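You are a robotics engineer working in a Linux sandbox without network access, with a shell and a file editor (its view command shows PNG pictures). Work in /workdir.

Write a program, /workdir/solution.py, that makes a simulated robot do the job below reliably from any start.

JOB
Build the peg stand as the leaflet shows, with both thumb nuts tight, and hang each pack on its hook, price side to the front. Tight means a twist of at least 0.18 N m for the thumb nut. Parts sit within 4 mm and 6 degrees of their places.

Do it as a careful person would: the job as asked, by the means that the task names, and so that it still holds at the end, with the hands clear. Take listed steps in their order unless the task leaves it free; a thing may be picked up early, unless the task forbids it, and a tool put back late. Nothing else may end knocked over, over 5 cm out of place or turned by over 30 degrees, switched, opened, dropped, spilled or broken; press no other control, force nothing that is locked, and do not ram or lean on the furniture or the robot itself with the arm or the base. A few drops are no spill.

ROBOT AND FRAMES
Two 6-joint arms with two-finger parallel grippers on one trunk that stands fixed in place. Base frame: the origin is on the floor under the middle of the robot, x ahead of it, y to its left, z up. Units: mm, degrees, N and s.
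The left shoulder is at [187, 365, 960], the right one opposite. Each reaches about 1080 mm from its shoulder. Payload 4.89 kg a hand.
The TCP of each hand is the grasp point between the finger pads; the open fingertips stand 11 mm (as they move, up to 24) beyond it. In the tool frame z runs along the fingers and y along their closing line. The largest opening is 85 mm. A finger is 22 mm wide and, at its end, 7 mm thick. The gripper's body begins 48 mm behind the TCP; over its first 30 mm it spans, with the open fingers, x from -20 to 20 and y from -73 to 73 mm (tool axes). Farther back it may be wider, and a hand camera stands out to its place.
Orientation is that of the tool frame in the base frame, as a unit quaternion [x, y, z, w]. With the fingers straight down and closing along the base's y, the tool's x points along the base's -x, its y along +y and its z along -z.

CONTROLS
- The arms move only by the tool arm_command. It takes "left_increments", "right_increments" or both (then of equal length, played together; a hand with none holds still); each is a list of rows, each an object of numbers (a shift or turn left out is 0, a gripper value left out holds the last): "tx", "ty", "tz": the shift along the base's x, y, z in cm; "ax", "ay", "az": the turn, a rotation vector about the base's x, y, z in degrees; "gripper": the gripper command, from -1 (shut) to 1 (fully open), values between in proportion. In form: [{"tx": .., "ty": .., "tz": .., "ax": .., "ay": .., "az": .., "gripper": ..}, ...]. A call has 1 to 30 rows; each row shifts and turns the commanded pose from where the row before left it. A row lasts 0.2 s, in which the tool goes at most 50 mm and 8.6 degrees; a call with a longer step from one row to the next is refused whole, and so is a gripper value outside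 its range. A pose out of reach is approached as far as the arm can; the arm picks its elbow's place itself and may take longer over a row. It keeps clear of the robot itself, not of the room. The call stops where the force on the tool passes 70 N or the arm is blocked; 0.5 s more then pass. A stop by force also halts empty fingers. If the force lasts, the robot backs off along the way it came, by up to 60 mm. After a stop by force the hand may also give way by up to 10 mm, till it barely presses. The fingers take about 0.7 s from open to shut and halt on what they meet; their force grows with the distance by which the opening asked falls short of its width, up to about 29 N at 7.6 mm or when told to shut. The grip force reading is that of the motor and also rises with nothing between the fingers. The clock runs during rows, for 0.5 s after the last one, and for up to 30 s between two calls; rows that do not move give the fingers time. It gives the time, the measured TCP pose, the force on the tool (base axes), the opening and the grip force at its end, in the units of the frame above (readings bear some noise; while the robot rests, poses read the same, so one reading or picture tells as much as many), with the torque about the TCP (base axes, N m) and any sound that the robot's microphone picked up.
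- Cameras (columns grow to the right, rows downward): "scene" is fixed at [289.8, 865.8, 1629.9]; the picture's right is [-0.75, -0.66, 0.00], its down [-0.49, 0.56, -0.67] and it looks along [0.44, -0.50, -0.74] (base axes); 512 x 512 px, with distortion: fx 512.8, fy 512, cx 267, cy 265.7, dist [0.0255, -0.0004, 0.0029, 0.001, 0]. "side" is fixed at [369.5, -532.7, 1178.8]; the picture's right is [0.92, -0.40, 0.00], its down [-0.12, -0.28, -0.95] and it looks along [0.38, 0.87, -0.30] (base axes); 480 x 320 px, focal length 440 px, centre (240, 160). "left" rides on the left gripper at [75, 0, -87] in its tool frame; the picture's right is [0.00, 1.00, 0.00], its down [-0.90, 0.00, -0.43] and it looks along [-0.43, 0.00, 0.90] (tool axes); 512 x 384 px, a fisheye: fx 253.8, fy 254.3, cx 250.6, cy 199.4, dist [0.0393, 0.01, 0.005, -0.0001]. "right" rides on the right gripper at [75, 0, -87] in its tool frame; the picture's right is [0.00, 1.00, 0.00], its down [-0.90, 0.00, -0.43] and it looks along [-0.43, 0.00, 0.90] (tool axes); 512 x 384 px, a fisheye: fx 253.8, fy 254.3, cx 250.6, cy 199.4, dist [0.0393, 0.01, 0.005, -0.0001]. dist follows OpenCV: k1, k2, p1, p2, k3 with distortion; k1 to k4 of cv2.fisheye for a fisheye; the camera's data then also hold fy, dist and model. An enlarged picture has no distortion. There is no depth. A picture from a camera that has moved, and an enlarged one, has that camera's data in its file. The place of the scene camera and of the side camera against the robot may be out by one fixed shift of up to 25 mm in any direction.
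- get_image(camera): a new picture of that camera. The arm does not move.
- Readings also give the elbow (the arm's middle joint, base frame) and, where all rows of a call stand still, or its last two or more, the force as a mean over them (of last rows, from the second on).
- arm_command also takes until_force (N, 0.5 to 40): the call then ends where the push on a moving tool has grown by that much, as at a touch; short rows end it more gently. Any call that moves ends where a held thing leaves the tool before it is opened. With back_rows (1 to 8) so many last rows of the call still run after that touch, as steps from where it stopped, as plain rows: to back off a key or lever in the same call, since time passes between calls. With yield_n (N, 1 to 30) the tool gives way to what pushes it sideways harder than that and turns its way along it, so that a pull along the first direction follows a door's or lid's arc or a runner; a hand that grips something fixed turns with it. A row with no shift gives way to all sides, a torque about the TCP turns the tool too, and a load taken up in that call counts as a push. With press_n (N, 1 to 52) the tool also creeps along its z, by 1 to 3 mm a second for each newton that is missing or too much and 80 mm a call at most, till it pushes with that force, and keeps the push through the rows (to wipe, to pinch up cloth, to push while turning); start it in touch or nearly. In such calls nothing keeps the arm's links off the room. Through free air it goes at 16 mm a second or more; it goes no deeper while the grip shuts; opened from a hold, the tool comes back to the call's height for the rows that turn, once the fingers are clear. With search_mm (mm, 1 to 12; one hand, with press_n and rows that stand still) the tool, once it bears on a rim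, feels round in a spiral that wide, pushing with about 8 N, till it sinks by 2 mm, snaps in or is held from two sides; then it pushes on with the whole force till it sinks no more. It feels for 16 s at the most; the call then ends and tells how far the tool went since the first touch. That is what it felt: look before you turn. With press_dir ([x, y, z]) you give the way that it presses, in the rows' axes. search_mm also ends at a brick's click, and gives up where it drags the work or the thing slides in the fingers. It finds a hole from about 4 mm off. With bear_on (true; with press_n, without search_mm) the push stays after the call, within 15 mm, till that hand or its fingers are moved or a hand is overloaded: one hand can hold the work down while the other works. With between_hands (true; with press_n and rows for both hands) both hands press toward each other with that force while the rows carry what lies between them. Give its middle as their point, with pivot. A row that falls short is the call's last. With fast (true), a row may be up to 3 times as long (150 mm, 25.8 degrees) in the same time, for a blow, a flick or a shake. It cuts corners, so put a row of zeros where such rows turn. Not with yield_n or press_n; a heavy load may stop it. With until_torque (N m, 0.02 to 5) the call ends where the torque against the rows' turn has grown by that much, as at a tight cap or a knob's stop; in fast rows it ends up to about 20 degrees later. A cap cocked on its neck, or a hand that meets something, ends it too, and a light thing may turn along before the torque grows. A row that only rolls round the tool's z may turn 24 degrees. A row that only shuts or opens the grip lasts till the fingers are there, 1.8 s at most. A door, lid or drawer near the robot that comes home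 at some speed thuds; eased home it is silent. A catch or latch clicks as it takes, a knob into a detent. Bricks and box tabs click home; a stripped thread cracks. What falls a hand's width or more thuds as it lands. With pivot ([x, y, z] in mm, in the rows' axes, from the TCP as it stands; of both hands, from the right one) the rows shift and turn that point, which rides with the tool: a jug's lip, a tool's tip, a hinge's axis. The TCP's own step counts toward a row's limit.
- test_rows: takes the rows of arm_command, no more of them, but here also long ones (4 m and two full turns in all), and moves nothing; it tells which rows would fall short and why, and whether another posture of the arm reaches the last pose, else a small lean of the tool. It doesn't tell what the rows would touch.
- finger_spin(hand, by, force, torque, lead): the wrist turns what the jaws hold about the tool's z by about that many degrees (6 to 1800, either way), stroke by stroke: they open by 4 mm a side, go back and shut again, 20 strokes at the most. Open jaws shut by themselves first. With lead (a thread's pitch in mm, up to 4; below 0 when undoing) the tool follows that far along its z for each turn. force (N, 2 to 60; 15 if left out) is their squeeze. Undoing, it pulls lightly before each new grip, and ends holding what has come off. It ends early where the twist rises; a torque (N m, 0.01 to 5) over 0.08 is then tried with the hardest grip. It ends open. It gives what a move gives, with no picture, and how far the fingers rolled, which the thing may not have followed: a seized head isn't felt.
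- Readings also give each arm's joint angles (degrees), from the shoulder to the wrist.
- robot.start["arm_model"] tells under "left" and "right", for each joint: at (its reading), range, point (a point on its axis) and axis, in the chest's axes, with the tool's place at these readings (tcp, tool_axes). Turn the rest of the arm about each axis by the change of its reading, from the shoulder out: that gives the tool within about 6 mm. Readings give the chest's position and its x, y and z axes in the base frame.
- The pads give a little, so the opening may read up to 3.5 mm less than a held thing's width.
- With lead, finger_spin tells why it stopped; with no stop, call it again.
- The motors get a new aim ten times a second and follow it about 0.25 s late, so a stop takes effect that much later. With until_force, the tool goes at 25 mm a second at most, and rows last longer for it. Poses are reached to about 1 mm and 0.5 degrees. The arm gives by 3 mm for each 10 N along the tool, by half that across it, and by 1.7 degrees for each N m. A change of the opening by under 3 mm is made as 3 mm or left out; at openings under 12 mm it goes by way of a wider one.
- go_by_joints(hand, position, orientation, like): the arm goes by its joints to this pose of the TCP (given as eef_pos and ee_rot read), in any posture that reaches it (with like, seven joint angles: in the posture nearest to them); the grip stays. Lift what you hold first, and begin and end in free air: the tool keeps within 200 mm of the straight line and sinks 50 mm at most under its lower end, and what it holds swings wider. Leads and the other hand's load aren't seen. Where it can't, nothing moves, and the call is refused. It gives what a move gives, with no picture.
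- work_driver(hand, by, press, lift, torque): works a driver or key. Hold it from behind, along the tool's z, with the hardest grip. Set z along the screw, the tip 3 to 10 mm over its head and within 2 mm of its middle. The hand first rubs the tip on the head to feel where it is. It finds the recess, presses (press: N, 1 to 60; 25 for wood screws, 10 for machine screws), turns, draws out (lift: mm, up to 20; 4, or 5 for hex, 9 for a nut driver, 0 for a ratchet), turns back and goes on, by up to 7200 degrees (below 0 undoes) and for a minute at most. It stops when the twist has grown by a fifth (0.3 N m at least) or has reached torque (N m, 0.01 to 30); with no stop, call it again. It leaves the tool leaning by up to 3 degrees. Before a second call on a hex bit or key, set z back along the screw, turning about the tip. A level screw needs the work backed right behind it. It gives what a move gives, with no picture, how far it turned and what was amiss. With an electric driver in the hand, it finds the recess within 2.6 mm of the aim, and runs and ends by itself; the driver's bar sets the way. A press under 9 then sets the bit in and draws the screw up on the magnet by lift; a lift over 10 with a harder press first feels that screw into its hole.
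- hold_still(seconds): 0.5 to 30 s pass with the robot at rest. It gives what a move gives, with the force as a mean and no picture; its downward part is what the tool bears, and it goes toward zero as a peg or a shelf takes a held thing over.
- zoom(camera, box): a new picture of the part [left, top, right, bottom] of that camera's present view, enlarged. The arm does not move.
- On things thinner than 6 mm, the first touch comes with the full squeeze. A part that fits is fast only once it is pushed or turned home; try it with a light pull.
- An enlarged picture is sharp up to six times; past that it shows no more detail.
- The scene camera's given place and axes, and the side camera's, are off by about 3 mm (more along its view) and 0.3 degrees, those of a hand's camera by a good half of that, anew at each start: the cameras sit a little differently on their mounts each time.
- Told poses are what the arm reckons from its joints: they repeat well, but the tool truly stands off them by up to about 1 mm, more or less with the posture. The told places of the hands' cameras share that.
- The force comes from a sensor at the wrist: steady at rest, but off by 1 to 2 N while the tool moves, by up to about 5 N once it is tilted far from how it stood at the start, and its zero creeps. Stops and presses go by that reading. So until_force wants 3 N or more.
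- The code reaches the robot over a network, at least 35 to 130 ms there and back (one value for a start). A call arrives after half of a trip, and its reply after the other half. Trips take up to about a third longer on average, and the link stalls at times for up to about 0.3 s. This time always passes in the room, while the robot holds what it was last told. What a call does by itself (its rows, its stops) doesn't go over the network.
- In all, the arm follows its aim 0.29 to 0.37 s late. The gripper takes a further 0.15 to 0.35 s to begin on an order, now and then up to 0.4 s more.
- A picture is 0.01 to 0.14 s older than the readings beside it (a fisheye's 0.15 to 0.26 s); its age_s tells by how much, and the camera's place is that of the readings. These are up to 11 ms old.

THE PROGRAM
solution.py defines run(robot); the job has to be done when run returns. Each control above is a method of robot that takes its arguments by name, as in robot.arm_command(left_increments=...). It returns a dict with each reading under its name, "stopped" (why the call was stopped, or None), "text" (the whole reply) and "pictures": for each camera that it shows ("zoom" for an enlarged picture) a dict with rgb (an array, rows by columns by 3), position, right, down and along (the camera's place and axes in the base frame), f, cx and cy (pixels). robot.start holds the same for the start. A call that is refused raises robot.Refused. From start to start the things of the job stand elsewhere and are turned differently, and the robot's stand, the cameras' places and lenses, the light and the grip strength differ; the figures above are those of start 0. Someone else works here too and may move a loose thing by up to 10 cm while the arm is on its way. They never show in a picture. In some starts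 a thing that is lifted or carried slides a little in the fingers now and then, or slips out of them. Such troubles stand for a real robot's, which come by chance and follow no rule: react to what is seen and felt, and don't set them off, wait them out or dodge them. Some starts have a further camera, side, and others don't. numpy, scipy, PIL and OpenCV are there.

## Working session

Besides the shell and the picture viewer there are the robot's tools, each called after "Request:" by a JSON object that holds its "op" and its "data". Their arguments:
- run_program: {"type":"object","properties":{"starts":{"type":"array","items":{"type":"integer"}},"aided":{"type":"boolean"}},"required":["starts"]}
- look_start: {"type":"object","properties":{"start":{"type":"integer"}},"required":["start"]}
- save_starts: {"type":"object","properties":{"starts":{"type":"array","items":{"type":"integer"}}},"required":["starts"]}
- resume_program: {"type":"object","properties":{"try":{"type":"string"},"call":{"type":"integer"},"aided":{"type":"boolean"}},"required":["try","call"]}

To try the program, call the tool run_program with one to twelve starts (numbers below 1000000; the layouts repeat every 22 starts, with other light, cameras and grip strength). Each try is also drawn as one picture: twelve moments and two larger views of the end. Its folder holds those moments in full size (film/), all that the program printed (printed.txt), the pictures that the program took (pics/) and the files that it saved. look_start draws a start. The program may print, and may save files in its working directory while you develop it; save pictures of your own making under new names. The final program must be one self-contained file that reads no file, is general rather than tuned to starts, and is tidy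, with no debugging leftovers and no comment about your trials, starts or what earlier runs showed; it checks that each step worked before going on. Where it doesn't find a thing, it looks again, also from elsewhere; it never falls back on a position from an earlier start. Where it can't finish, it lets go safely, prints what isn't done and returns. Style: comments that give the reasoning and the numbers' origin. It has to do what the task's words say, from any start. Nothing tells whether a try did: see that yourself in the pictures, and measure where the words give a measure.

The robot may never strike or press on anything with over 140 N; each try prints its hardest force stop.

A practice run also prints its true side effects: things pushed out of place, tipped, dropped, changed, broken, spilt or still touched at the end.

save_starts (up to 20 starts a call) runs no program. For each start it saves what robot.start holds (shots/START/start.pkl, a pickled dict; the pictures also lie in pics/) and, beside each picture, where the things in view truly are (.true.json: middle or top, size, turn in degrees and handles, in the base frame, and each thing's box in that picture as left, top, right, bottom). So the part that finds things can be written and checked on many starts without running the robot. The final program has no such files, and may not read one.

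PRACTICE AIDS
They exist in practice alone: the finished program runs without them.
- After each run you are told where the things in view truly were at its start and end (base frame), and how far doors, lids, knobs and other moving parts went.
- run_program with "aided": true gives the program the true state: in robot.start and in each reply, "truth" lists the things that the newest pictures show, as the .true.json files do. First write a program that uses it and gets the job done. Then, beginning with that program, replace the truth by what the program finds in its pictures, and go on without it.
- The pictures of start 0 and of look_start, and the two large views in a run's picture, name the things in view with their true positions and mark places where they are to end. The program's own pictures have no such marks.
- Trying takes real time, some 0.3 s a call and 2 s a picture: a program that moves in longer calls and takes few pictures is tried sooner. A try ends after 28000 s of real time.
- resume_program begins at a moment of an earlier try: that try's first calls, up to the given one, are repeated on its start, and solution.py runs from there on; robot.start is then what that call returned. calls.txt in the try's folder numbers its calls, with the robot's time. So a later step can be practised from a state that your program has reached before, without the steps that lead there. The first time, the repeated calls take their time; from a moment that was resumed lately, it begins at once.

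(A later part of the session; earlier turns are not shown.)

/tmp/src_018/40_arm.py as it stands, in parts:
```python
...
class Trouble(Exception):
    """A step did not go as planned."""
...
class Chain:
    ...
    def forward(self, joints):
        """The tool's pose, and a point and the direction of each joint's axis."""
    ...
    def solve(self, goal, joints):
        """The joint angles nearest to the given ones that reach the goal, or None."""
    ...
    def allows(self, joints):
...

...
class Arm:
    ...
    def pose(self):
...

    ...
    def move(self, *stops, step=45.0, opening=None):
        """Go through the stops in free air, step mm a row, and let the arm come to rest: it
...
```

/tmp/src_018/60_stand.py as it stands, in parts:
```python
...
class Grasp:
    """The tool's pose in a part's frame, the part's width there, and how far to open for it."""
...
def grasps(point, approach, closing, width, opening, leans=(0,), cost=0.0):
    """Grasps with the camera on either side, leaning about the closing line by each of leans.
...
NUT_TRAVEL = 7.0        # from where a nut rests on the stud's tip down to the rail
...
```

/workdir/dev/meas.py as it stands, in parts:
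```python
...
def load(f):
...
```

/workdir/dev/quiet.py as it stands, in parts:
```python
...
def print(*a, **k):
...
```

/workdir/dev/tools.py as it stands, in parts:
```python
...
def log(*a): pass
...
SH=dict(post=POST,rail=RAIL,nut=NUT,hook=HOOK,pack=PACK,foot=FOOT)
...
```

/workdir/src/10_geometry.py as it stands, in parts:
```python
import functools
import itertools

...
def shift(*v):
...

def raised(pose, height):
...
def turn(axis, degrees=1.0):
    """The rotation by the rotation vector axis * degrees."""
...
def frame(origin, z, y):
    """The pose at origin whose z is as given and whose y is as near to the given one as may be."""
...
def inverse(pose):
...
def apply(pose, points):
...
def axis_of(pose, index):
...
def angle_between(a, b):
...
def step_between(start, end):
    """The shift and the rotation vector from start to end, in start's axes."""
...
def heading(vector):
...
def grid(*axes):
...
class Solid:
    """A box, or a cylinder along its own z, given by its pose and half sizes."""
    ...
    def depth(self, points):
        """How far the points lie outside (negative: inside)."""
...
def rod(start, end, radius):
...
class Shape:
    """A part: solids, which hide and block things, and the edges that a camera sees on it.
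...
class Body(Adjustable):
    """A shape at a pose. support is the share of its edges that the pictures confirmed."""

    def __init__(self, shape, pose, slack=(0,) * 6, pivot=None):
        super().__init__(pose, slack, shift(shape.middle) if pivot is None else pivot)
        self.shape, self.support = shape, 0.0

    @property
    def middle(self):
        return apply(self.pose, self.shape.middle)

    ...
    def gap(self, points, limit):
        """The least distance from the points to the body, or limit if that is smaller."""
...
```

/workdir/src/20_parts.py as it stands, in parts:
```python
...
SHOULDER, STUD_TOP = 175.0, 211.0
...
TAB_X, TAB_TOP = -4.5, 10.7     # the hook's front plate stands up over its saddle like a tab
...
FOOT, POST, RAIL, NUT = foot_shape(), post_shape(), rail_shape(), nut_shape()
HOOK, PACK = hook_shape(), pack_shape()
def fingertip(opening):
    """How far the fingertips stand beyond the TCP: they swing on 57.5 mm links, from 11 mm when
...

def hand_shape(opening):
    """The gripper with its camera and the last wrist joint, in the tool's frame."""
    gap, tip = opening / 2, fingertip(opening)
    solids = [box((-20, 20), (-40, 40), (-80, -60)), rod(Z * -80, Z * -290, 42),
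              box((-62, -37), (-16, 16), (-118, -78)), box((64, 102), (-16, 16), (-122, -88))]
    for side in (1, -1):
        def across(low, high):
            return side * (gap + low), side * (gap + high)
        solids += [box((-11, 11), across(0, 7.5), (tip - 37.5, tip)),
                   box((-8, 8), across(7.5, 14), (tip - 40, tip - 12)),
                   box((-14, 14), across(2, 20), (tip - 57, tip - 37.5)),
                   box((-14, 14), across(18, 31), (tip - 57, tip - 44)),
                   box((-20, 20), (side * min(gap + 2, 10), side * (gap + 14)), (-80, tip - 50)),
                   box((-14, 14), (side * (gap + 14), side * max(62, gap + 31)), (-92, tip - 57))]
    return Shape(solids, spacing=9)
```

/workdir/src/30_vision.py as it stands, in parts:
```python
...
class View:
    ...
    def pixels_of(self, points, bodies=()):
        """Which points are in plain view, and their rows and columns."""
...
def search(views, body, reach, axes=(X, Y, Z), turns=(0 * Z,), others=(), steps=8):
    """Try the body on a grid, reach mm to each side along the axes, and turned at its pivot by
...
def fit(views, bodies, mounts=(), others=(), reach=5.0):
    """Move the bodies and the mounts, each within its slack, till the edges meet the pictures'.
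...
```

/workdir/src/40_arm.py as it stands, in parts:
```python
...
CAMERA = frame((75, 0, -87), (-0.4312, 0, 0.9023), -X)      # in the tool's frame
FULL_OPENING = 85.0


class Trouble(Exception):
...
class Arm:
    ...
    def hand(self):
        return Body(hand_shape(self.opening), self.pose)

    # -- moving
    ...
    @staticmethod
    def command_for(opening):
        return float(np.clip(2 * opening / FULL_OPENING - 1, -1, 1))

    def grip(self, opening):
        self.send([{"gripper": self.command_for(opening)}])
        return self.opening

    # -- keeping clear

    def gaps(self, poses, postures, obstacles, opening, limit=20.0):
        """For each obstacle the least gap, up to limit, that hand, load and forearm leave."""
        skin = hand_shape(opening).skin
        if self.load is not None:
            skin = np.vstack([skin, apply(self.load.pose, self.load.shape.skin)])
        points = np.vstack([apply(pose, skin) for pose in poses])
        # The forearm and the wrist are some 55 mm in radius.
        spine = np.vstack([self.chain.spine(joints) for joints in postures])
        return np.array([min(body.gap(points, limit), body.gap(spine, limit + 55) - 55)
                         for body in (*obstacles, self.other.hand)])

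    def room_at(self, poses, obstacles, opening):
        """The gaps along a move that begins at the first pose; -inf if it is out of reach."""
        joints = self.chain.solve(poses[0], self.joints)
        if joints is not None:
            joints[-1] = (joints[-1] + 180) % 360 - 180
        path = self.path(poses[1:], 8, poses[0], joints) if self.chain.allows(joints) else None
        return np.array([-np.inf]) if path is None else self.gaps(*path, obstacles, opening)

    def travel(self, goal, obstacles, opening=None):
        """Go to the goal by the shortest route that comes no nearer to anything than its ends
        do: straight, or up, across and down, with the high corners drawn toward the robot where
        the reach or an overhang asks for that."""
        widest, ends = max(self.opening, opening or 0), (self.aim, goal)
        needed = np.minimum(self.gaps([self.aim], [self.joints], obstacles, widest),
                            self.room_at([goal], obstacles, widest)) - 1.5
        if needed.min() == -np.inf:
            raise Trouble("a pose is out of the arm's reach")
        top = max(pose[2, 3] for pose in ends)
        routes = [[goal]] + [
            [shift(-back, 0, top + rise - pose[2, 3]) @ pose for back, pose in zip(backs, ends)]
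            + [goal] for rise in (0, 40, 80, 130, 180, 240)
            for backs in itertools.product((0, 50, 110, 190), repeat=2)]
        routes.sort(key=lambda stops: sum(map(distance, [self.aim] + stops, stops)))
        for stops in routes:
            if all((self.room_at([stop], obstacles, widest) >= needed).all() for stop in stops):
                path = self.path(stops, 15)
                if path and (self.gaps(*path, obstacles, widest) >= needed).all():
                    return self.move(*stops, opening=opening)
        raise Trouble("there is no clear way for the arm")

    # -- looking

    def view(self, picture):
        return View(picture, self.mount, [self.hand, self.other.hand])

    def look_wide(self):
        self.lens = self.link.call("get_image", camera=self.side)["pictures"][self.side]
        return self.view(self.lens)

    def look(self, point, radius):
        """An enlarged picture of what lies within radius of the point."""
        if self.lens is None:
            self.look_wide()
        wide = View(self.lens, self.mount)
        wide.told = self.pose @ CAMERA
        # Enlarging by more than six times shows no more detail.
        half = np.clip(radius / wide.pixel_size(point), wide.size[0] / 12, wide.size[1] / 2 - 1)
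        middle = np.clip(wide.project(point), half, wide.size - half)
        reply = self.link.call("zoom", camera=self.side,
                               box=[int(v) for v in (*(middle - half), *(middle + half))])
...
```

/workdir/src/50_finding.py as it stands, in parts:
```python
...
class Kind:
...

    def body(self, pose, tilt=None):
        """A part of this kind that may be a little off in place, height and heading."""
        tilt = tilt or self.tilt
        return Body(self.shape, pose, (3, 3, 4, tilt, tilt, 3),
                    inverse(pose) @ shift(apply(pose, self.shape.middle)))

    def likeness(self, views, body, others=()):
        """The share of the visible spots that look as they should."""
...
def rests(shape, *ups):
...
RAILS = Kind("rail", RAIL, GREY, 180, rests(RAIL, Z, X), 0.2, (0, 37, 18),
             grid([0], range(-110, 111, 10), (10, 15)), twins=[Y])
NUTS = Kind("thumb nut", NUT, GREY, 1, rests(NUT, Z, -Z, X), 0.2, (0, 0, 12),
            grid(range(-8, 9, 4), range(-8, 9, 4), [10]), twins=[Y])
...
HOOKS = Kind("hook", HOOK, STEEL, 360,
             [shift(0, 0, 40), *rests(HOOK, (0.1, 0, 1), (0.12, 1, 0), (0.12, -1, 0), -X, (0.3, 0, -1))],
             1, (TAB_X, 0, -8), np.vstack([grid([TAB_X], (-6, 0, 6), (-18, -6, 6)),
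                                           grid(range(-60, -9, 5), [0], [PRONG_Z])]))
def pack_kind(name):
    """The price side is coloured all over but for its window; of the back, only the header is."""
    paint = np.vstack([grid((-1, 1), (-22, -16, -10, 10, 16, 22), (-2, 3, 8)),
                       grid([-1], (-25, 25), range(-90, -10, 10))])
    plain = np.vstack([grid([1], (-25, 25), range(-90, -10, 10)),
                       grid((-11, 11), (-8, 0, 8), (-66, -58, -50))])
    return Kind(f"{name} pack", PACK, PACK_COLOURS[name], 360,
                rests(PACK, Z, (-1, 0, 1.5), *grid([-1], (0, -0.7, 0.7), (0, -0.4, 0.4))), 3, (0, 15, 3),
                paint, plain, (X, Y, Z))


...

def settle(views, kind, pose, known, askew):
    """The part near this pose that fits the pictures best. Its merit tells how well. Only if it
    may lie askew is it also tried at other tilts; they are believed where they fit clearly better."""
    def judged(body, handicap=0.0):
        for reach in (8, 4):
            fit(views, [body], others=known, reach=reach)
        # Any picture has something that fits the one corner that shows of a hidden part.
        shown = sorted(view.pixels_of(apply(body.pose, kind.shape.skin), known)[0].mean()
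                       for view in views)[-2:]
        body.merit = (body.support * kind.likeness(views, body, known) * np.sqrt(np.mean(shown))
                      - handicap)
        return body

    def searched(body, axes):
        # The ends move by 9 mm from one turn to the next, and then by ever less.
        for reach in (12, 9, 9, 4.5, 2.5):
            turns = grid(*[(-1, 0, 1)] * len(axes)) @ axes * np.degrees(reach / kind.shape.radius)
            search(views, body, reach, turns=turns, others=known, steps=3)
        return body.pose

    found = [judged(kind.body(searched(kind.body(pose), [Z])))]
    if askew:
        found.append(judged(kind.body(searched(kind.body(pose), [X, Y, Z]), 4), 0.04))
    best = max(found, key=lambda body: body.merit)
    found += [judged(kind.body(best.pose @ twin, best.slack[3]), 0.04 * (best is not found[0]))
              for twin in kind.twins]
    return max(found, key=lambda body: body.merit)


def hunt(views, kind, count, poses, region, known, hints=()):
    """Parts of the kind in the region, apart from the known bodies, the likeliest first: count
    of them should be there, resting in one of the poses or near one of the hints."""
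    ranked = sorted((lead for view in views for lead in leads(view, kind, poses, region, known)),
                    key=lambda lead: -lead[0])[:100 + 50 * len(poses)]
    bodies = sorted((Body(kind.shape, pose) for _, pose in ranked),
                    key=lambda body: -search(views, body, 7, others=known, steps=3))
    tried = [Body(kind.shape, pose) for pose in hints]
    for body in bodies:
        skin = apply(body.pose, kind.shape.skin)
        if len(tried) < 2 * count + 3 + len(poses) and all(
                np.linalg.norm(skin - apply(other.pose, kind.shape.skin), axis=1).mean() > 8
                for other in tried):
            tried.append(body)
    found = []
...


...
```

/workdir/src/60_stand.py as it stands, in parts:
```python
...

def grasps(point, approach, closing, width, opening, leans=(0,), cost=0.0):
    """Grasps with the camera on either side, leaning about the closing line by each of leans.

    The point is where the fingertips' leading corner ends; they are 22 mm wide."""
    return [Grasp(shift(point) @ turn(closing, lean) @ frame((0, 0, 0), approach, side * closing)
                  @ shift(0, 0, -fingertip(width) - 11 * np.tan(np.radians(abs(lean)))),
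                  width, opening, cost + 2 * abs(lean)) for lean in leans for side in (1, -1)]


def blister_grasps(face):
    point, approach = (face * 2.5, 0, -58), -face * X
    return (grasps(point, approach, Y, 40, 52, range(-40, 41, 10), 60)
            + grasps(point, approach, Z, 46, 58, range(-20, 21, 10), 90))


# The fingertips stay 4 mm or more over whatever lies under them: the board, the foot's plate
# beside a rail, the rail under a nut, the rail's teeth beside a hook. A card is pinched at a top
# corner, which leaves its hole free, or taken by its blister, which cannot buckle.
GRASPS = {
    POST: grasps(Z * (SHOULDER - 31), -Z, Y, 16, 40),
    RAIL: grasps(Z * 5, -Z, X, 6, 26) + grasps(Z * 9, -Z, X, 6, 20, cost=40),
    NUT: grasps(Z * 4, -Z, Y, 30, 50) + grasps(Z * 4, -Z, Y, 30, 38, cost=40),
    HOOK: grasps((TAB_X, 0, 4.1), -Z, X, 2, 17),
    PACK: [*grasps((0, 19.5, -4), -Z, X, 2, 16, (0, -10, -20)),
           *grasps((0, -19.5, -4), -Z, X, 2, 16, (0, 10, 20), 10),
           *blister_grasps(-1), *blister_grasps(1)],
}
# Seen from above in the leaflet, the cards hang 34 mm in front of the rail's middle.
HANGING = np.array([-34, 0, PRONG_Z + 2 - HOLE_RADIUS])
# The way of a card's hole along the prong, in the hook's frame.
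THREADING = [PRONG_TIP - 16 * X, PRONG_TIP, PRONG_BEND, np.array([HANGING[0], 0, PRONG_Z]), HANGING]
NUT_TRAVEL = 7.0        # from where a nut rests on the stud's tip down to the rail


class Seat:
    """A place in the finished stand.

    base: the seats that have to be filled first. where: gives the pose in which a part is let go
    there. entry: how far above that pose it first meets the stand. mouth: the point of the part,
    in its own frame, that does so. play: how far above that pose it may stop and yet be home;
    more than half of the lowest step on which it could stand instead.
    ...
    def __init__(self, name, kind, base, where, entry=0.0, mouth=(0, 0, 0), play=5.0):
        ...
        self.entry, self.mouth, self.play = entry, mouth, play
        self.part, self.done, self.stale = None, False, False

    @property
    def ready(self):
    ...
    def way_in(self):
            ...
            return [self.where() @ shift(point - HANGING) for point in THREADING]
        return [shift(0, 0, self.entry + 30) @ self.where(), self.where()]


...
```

View /tmp/a.png

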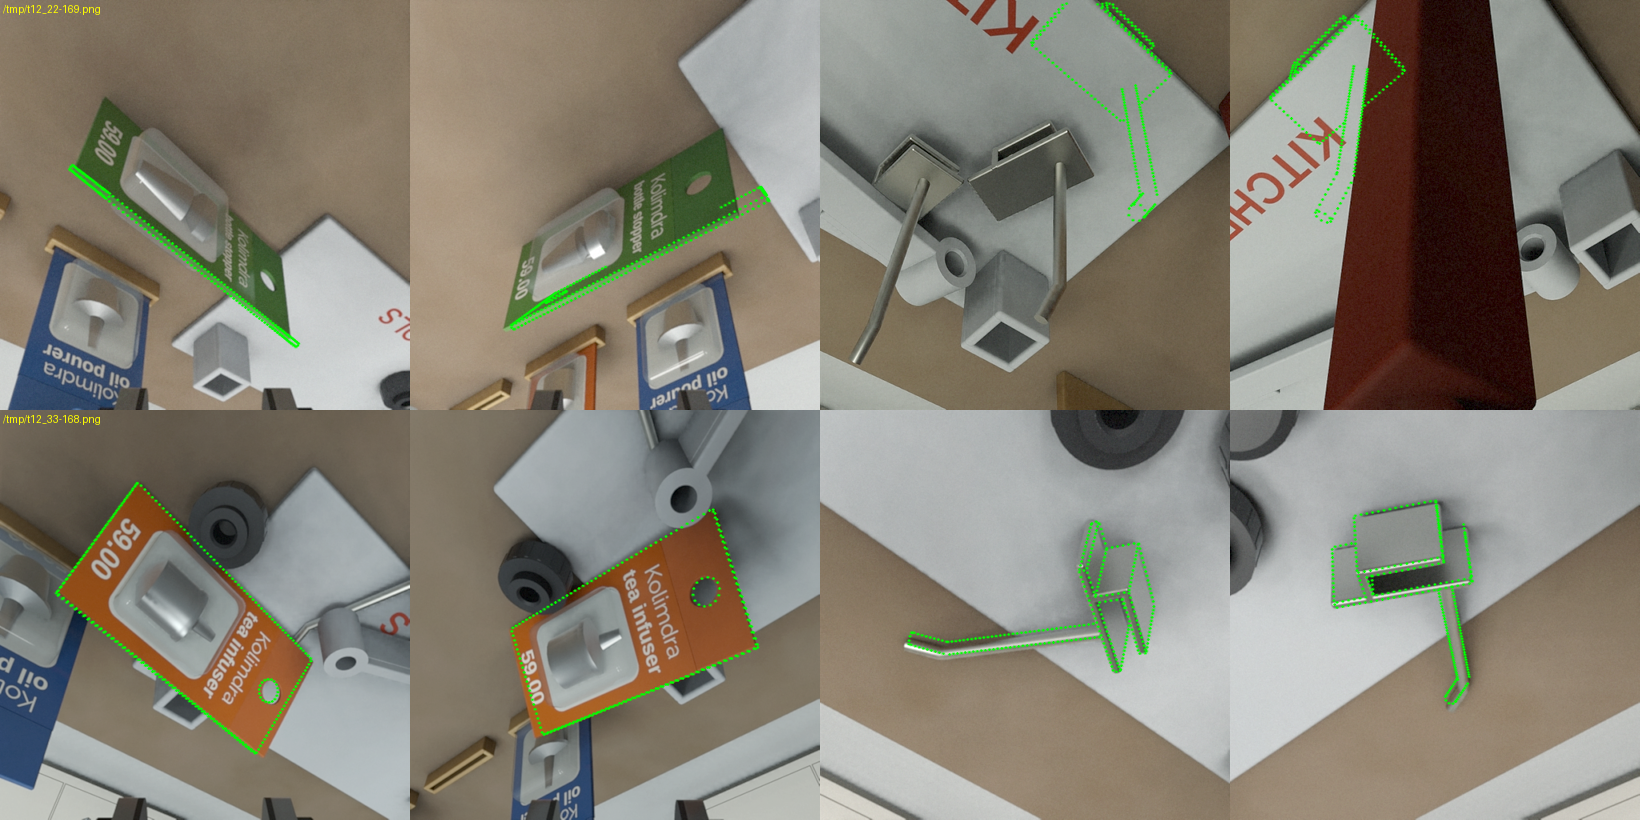

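```bash
cd /workdir && python3 - <<'E'
p='src/50_finding.py'; s=open(p).read()
s=s.replace('''                rests(PACK, Z, (-1, 0, 1.5), *grid([-1], (0, -0.7, 0.7), (0, -0.4, 0.4))), 3, (0, 15, 3),
                paint, plain, (X, Y, Z))''','''                rests(PACK, Z, Y, (-1, 0, 1.5), *grid([-1], (0, -0.7, 0.7), (0, -0.4, 0.4))), 3,
                (0, 15, 3), paint, plain, (X, Y, Z))''')
a=s.index("def settle("); b=s.index("def hunt(")
s=s[:a]+'''def settle(views, kind, pose, known, askew):
    """The part near this pose that fits the pictures best; its merit tells how well. It is taken
    to be turned over, or to lie askew where that is allowed, only if that fits clearly better."""
    def fitted(pose, tilt, axes, reaches, doubt):
        body = kind.body(pose, tilt)
        for reach in reaches:       # the ends move by that much from one turn to the next
            turns = grid(*[(-1, 0, 1)] * len(axes)) @ axes * np.degrees(reach / kind.shape.radius)
            search(views, body, reach, turns=turns, others=known, steps=3)
        body = kind.body(body.pose, tilt)
        for reach in (8, 4):
            fit(views, [body], others=known, reach=reach)
        # Any picture has something that fits the one corner that shows of a hidden part.
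        shown = sorted(view.pixels_of(apply(body.pose, kind.shape.skin), known)[0].mean()
                       for view in views)[-2:]
        body.merit = body.support * kind.likeness(views, body, known) * np.sqrt(np.mean(shown))
        return body.merit - doubt, body, tilt, doubt

    found = [fitted(pose, kind.tilt, [Z], (9, 4.5, 2.2), 0)]
    if askew:
        found.append(fitted(pose, 4, [X, Y, Z], (12, 9, 9, 4.5, 2.2), 0.04))
    _, best, tilt, doubt = max(found, key=lambda entry: entry[0])
    found += [fitted(best.pose @ twin, tilt, [Z], [3], doubt + 0.02) for twin in kind.twins]
    log('   settle', kind.name, [round(float(f[1].merit), 2) for f in found]) if len(views) < 4 else 0  #dev
    return max(found, key=lambda entry: entry[0])[1]


'''+s[b:]
s=s.replace('''    def body(self, pose, tilt=None):
        """A part of this kind that may be a little off in place, height and heading."""
        tilt = tilt or self.tilt
''','''    def body(self, pose, tilt):
        """A part of this kind that may be a little off in place, height and heading."""
''')
open(p,'w').write(s)

p='src/10_geometry.py'; s=open(p).read()
s=s.replace('''    """A shape at a pose. support is the share of its edges that the pictures confirmed."""
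''','''    """A shape at a pose. support is the share of its edges that the pictures confirmed; merit
    also weighs in its colour."""
''').replace("self.shape, self.support = shape, 0.0","self.shape, self.support, self.merit = shape, 0.0, 0.0")
open(p,'w').write(s)

p='src/20_parts.py'; s=open(p).read()
s=s.replace('def hand_shape(opening):','@functools.lru_cache(maxsize=64)\ndef hand_shape(opening):')
open(p,'w').write(s)

p='src/40_arm.py'; s=open(p).read()
a=s.index("    # -- keeping clear"); b=s.index("    # -- looking")
s=s[:a]+'''    # -- keeping clear

    def gaps(self, poses, postures, obstacles, opening, limit=20.0):
        """For each obstacle the least gap, up to limit, that hand, load and forearm leave."""
        skin = hand_shape(opening).skin
        if self.load is not None:
            skin = np.vstack([skin, apply(self.load.pose, self.load.shape.skin)])
        points = np.vstack([apply(pose, skin) for pose in poses])
        spine = np.vstack([self.chain.spine(joints) for joints in postures])
        return np.array([min(body.gap(points, limit), body.gap(spine, limit + LIMB) - LIMB)
                         for body in obstacles])

    def room_at(self, poses, obstacles, opening):
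        """The gaps along a move that begins at the first pose; -inf if it is out of reach."""
        joints = self.chain.solve(poses[0], self.joints)
        if joints is not None:
            joints[-1] = (joints[-1] + 180) % 360 - 180
        path = self.path(poses[1:], 8, poses[0], joints) if self.chain.allows(joints) else None
        return np.array([-np.inf]) if path is None else self.gaps(*path, obstacles, opening)

    def travel(self, goal, obstacles, opening=None):
        """Go to the goal by the shortest route that comes no nearer to anything than its ends
        do: straight, or up, across and down, with the high corners drawn toward the robot or aside
        where the reach or an overhang asks for that. If need be, 5 mm of room will do."""
        widest, ends = max(self.opening, opening or 0), (self.aim, goal)
        at_ends = np.minimum(self.gaps([self.aim], [self.joints], obstacles, widest),
                             self.room_at([goal], obstacles, widest)) - 1.5
        if at_ends.min() == -np.inf:
            raise Trouble("a pose is out of the arm's reach")
        top = max(pose[2, 3] for pose in ends)

        @functools.cache
        def corner(end, offset):
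            return shift(offset) @ raised(ends[end], top - ends[end][2, 3])

        @functools.cache
        def leg_room(end, offset):
            return self.room_at([corner(end, offset), ends[end]], obstacles, widest)

        def stops(route):
            return [corner(*leg) for leg in route] + [goal]

        routes = [[]] + [[(0, (*up, rise)), (1, (*down, rise))] for rise in (0, 40, 80, 130, 180, 240)
                         for up, down in itertools.product(
                             itertools.product((0, -50, -110, -190), (0, -80, 80)), repeat=2)]
        routes.sort(key=lambda route: sum(map(distance, [self.aim] + stops(route), stops(route))))
        for needed in (at_ends, np.minimum(at_ends, 5)):
            for route in routes:
                if all((leg_room(*leg) >= needed).all() for leg in route):
                    path = self.path(stops(route), 15)
                    if path and (self.gaps(*path, obstacles, widest) >= needed).all():
                        return self.move(*stops(route), opening=opening)
        raise Trouble("there is no clear way for the arm")

'''+s[b:]
s=s.replace('''FULL_OPENING = 85.0
''','''FULL_OPENING = 85.0
LIMB = 55.0                         # the radius of the forearm and the wrist
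''')
s=s.replace('''        return Body(hand_shape(self.opening), self.pose)
''','''        return Body(hand_shape(round(self.opening)), self.pose)

    @property
    def forearm(self):
        """The forearm and the wrist, with 25 mm to spare for the other arm."""
        points = [*self.chain.forward(self.joints)[1][2:5], apply(self.pose, -200 * Z)]
        return Body(Shape([rod(*pair, LIMB + 25) for pair in itertools.pairwise(points)], spacing=80),
                    np.eye(4))
''')
open(p,'w').write(s)

p='src/60_stand.py'; s=open(p).read()
a=s.index("def grasps("); b=s.index("# Seen from above in the leaflet")
s=s[:a]+'''def grasps(point, approach, closing, width, opening, leans=(0,), cost=0.0):
    """Grasps with the camera on either side, leaning about the closing line by each of leans.
    The fingers point at the point, and their leading corner ends level with it."""
    return [Grasp(shift(point) @ turn(closing, lean) @ frame((0, 0, 0), approach, side * closing)
                  @ shift(0, 0, -fingertip(width) - 11 * np.tan(np.radians(abs(lean)))),
                  width, opening, cost + 2 * abs(lean)) for lean in leans for side in (1, -1)]


# In all grasps the fingertips stay 3 mm or more over what lies under them. Each part has one for
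# the way it comes. The others are for a part that has fallen: leaning ones reach under the stand,
# narrow and shallow ones go between other things, and one at 45 degrees to two of a part's sides
# turns it from the one to the other.
ASLANT = (0, -20, 20, -35, 35)


def post_grasps():
    yield from grasps(Z * (SHOULDER - 31), -Z, Y, 16, 40)
    for z in (95, 65, 125):     # near its centre of mass
        yield from grasps((-4, 0, z), -X, Y, 16, 34, (-45, -25, 0, 25), 60 + abs(z - 95))
        yield from grasps((0, 0, z), -X, Y, 16, 23, (-25, 0), 140 + abs(z - 95))


def rail_grasps():
    for y in (0, -30, 30):
        for up in (1, -1):
            yield from grasps((0, y, 12.5 - 7.5 * up), -up * Z, X, 6, 26, cost=3 * abs(y))
            yield from grasps((0, y, 12.5 - 3.5 * up), -up * Z, X, 6, 16, cost=3 * abs(y) + 40)
    for y in (-18, 18):         # beside the middle notch
        yield from grasps((-6, y, 12.5), -X, Z, 25, 42, cost=60)
        yield from grasps((-2, y, 12.5), -X, Z, 25, 33, cost=120)


def nut_grasps():
    for opening, cost in ((50, 0), (38, 40)):
        for up in (1, -1):
            yield from grasps(Z * (9 - 5 * up), -up * Z, Y, 30, opening, (0, 20), cost)
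            yield from grasps((-4.3, 0, 9 + 1.8 * up), (-1, 0, -up), Y, 30, opening, cost=cost + 90)
        yield from grasps((-8, 0, 10), -X, Y, 30, opening, (0, -20, 20), cost + 120)


def hook_grasps():
    """By the tab, across both plates, across their width or across the front one's height."""
    yield from grasps((TAB_X, 0, 4.1), -Z, X, 2, 17)
    yield from grasps((0, 0, -13), -Z, X, 11, 24, ASLANT + (-10, 10), 40)
    yield from grasps((-2, 0, -13), -Z, Y, 20, 34, ASLANT, 100)
    yield from grasps((-2, 0, 2), Z, Y, 20, 34, ASLANT, 100)
    for side in (1, -1):
        yield from grasps((0, 0.8 * side, -6.3), (0, -side, -1), X, 11, 24, cost=90)
        yield from grasps((0, 7.8 * side, -5.3), (0, -side, 1), X, 11, 24, cost=130)
        yield from grasps((0, -6 * side, -1.5), -side * Y, X, 11, 24, ASLANT[:3], 100)
        yield from grasps((-2, -6 * side, -7.8), -side * Y, Z, 37, 50, ASLANT, 120)
        yield from grasps((2.5, 0, -8 - 6 * side), X, Y, 20, 34, (30 * side, 45 * side), 60)
        yield from grasps((2.5, 8 * side, -7.8), X, Z, 37, 50, (30 * side, 45 * side), 120)


def pack_grasps():
    """A card is pinched at a top corner, which leaves its hole free, or taken by its blister,
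    which cannot buckle."""
    for side in (1, -1):
        yield from grasps((0, 19.5 * side, -4), -Z, X, 2, 16, (0, -10 * side, -20 * side), 5 - 5 * side)
        yield from grasps((0, 10 * side, 2), (0, -side, -1), X, 2, 16, cost=100)
        yield from grasps((0, 12 * side, -15), -side * Y, X, 2, 16, ASLANT, 140)
        yield from grasps((2.5 * side, 0, -58), -side * X, Y, 40, 52, range(-40, 41, 10), 60)
        yield from grasps((2.5 * side, 0, -58), -side * X, Z, 46, 58, range(-40, 41, 10), 90)


GRASPS = {POST: [*post_grasps()], RAIL: [*rail_grasps()], NUT: [*nut_grasps()],
          HOOK: [*hook_grasps()], PACK: [*pack_grasps()]}
# How a part may be laid down on the board to be taken anew. A rail or a pack that lies on its
# face can only be turned over on the stand: put on the wrong way round, and then taken off again.
LAID_DOWN = {POST: rests(POST, X), RAIL: rests(RAIL, Z, -Z, X), NUT: rests(NUT, Z, X, -Z),
             HOOK: HOOKS.rests[1:], PACK: rests(PACK, -X, X)}
WRONG_WAY_ROUND = {RAIL: RAILS.twins, PACK: [turn(Z, 180)]}
'''+s[b:]
s=s.replace('''        self.part, self.done, self.stale = None, False, False
''','''        self.part, self.done, self.stale = None, False, False
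        self.tried = collections.Counter()      # how often each grasp was tried for it
''')
s=s.replace('''        return [shift(0, 0, self.entry + 30) @ self.where(), self.where()]
''','''        return [raised(self.where(), self.entry + 30), self.where()]

    def holds(self, part):
        """Whether the part is well within the 4 mm and 6 degrees that are allowed here."""
        off = step_between(self.where(), part.pose)
        if self.kind is NUTS:       # anywhere on the thread
            off[2] -= np.clip(off[2], -NUT_TRAVEL, 0)
        yaw, half = heading((inverse(self.where()) @ part.pose)[:3, 0]), self.kind.symmetry / 2
        return (np.linalg.norm(off[:3]) < 3.2 and angle_between(axis_of(part.pose, 2), Z) < 4.5
                and abs((yaw + half) % (2 * half) - half) < 5.5)


class Stop:
    """Where a part is taken or left: its poses from free air to there, and how to bring it in."""

    def __init__(self, way, bring=None, final=False):
        self.way, self.bring, self.final = way, bring, final
''')
open(p,'w').write(s)
p='src/10_geometry.py'; s=open(p).read()
s=s.replace("import functools\n","import collections\nimport functools\n",1)
open(p,'w').write(s)
E
cat > dev/t13.py <<'E'
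# every grasp: does the hand clear the part itself (open), and how much pad bears on it (shut)?
exec(open('/workdir/dev/tools.py').read())
for name,shape in SH.items():
    if shape not in GRASPS: continue
    fine=np.vstack([s.skin(1.0) for s in shape.solids]); print(name,len(GRASPS[shape]))
    for i,g in enumerate(GRASPS[shape]):
        loc=apply(inverse(g.pose),fine)
        op=Body(hand_shape(g.opening),np.eye(4)).gap(loc,9); sh=Body(hand_shape(g.width+2.5),np.eye(4)).gap(loc,9)
        tip=fingertip(g.width); on=(abs(loc[:,0])<11)&(loc[:,2]<tip)&(loc[:,2]>tip-37)
        pads=[int((on&(s*loc[:,1]>g.width/2-.7)).sum()) for s in (1,-1)]
        palm=Solid(shift(0,0,-63),(20,40,15)).depth(loc).min()
        if op<2 or sh<.6 or min(pads)<25 or palm<2: print('  ',i,'approach',g.pose[:3,2],'w',g.width,'open %.1f shut %.1f palm %.1f'%(op,sh,palm),pads)
E
python3 dev/t13.py
```

```text
post 38
rail 32
nut 36
hook 92
   38 approach [ 0.   -0.71  0.71] w 11 open 1.8 shut 1.2 palm 56.1 [104, 143]
   39 approach [ 0.   -0.71  0.71] w 11 open 1.8 shut 1.2 palm 56.1 [143, 104]
   42 approach [ 0.   -0.94  0.34] w 11 open 0.8 shut 0.8 palm 53.0 [298, 421]
   43 approach [ 0.   -0.94  0.34] w 11 open 0.8 shut 0.8 palm 53.0 [421, 298]
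   52 approach [-0.57 -0.82  0.  ] w 37 open 6.5 shut 1.2 palm 61.3 [13, 13]
   53 approach [-0.57 -0.82  0.  ] w 37 open 6.5 shut 1.2 palm 61.3 [13, 13]
   60 approach [0.87 0.5  0.  ] w 37 open 1.8 shut 1.0 palm 11.6 [49, 49]
   61 approach [0.87 0.5  0.  ] w 37 open 1.8 shut 1.0 palm 11.6 [49, 49]
   66 approach [0.   0.71 0.71] w 11 open 1.8 shut 1.2 palm 56.1 [104, 143]
   67 approach [0.   0.71 0.71] w 11 open 1.8 shut 1.2 palm 56.1 [143, 104]
   72 approach [0.   0.94 0.34] w 11 open 0.8 shut 0.8 palm 53.0 [298, 421]
   73 approach [0.   0.94 0.34] w 11 open 0.8 shut 0.8 palm 53.0 [421, 298]
   82 approach [-0.57  0.82  0.  ] w 37 open 6.5 shut 1.2 palm 61.3 [13, 13]
   83 approach [-0.57  0.82  0.  ] w 37 open 6.5 shut 1.2 palm 61.3 [13, 13]
   88 approach [ 0.87 -0.5   0.  ] w 37 open 1.8 shut 1.0 palm 11.6 [49, 49]
   89 approach [ 0.87 -0.5   0.  ] w 37 open 1.8 shut 1.0 palm 11.6 [49, 49]
pack 108
   14 approach [ 0.   -0.82  0.57] w 2 open 0.8 shut 0.8 palm 38.1 [272, 272]
   15 approach [ 0.   -0.82  0.57] w 2 open 0.8 shut 0.8 palm 38.1 [272, 272]
   70 approach [0.   0.82 0.57] w 2 open 0.8 shut 0.8 palm 38.1 [272, 272]
   71 approach [0.   0.82 0.57] w 2 open 0.8 shut 0.8 palm 38.1 [272, 272]
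```

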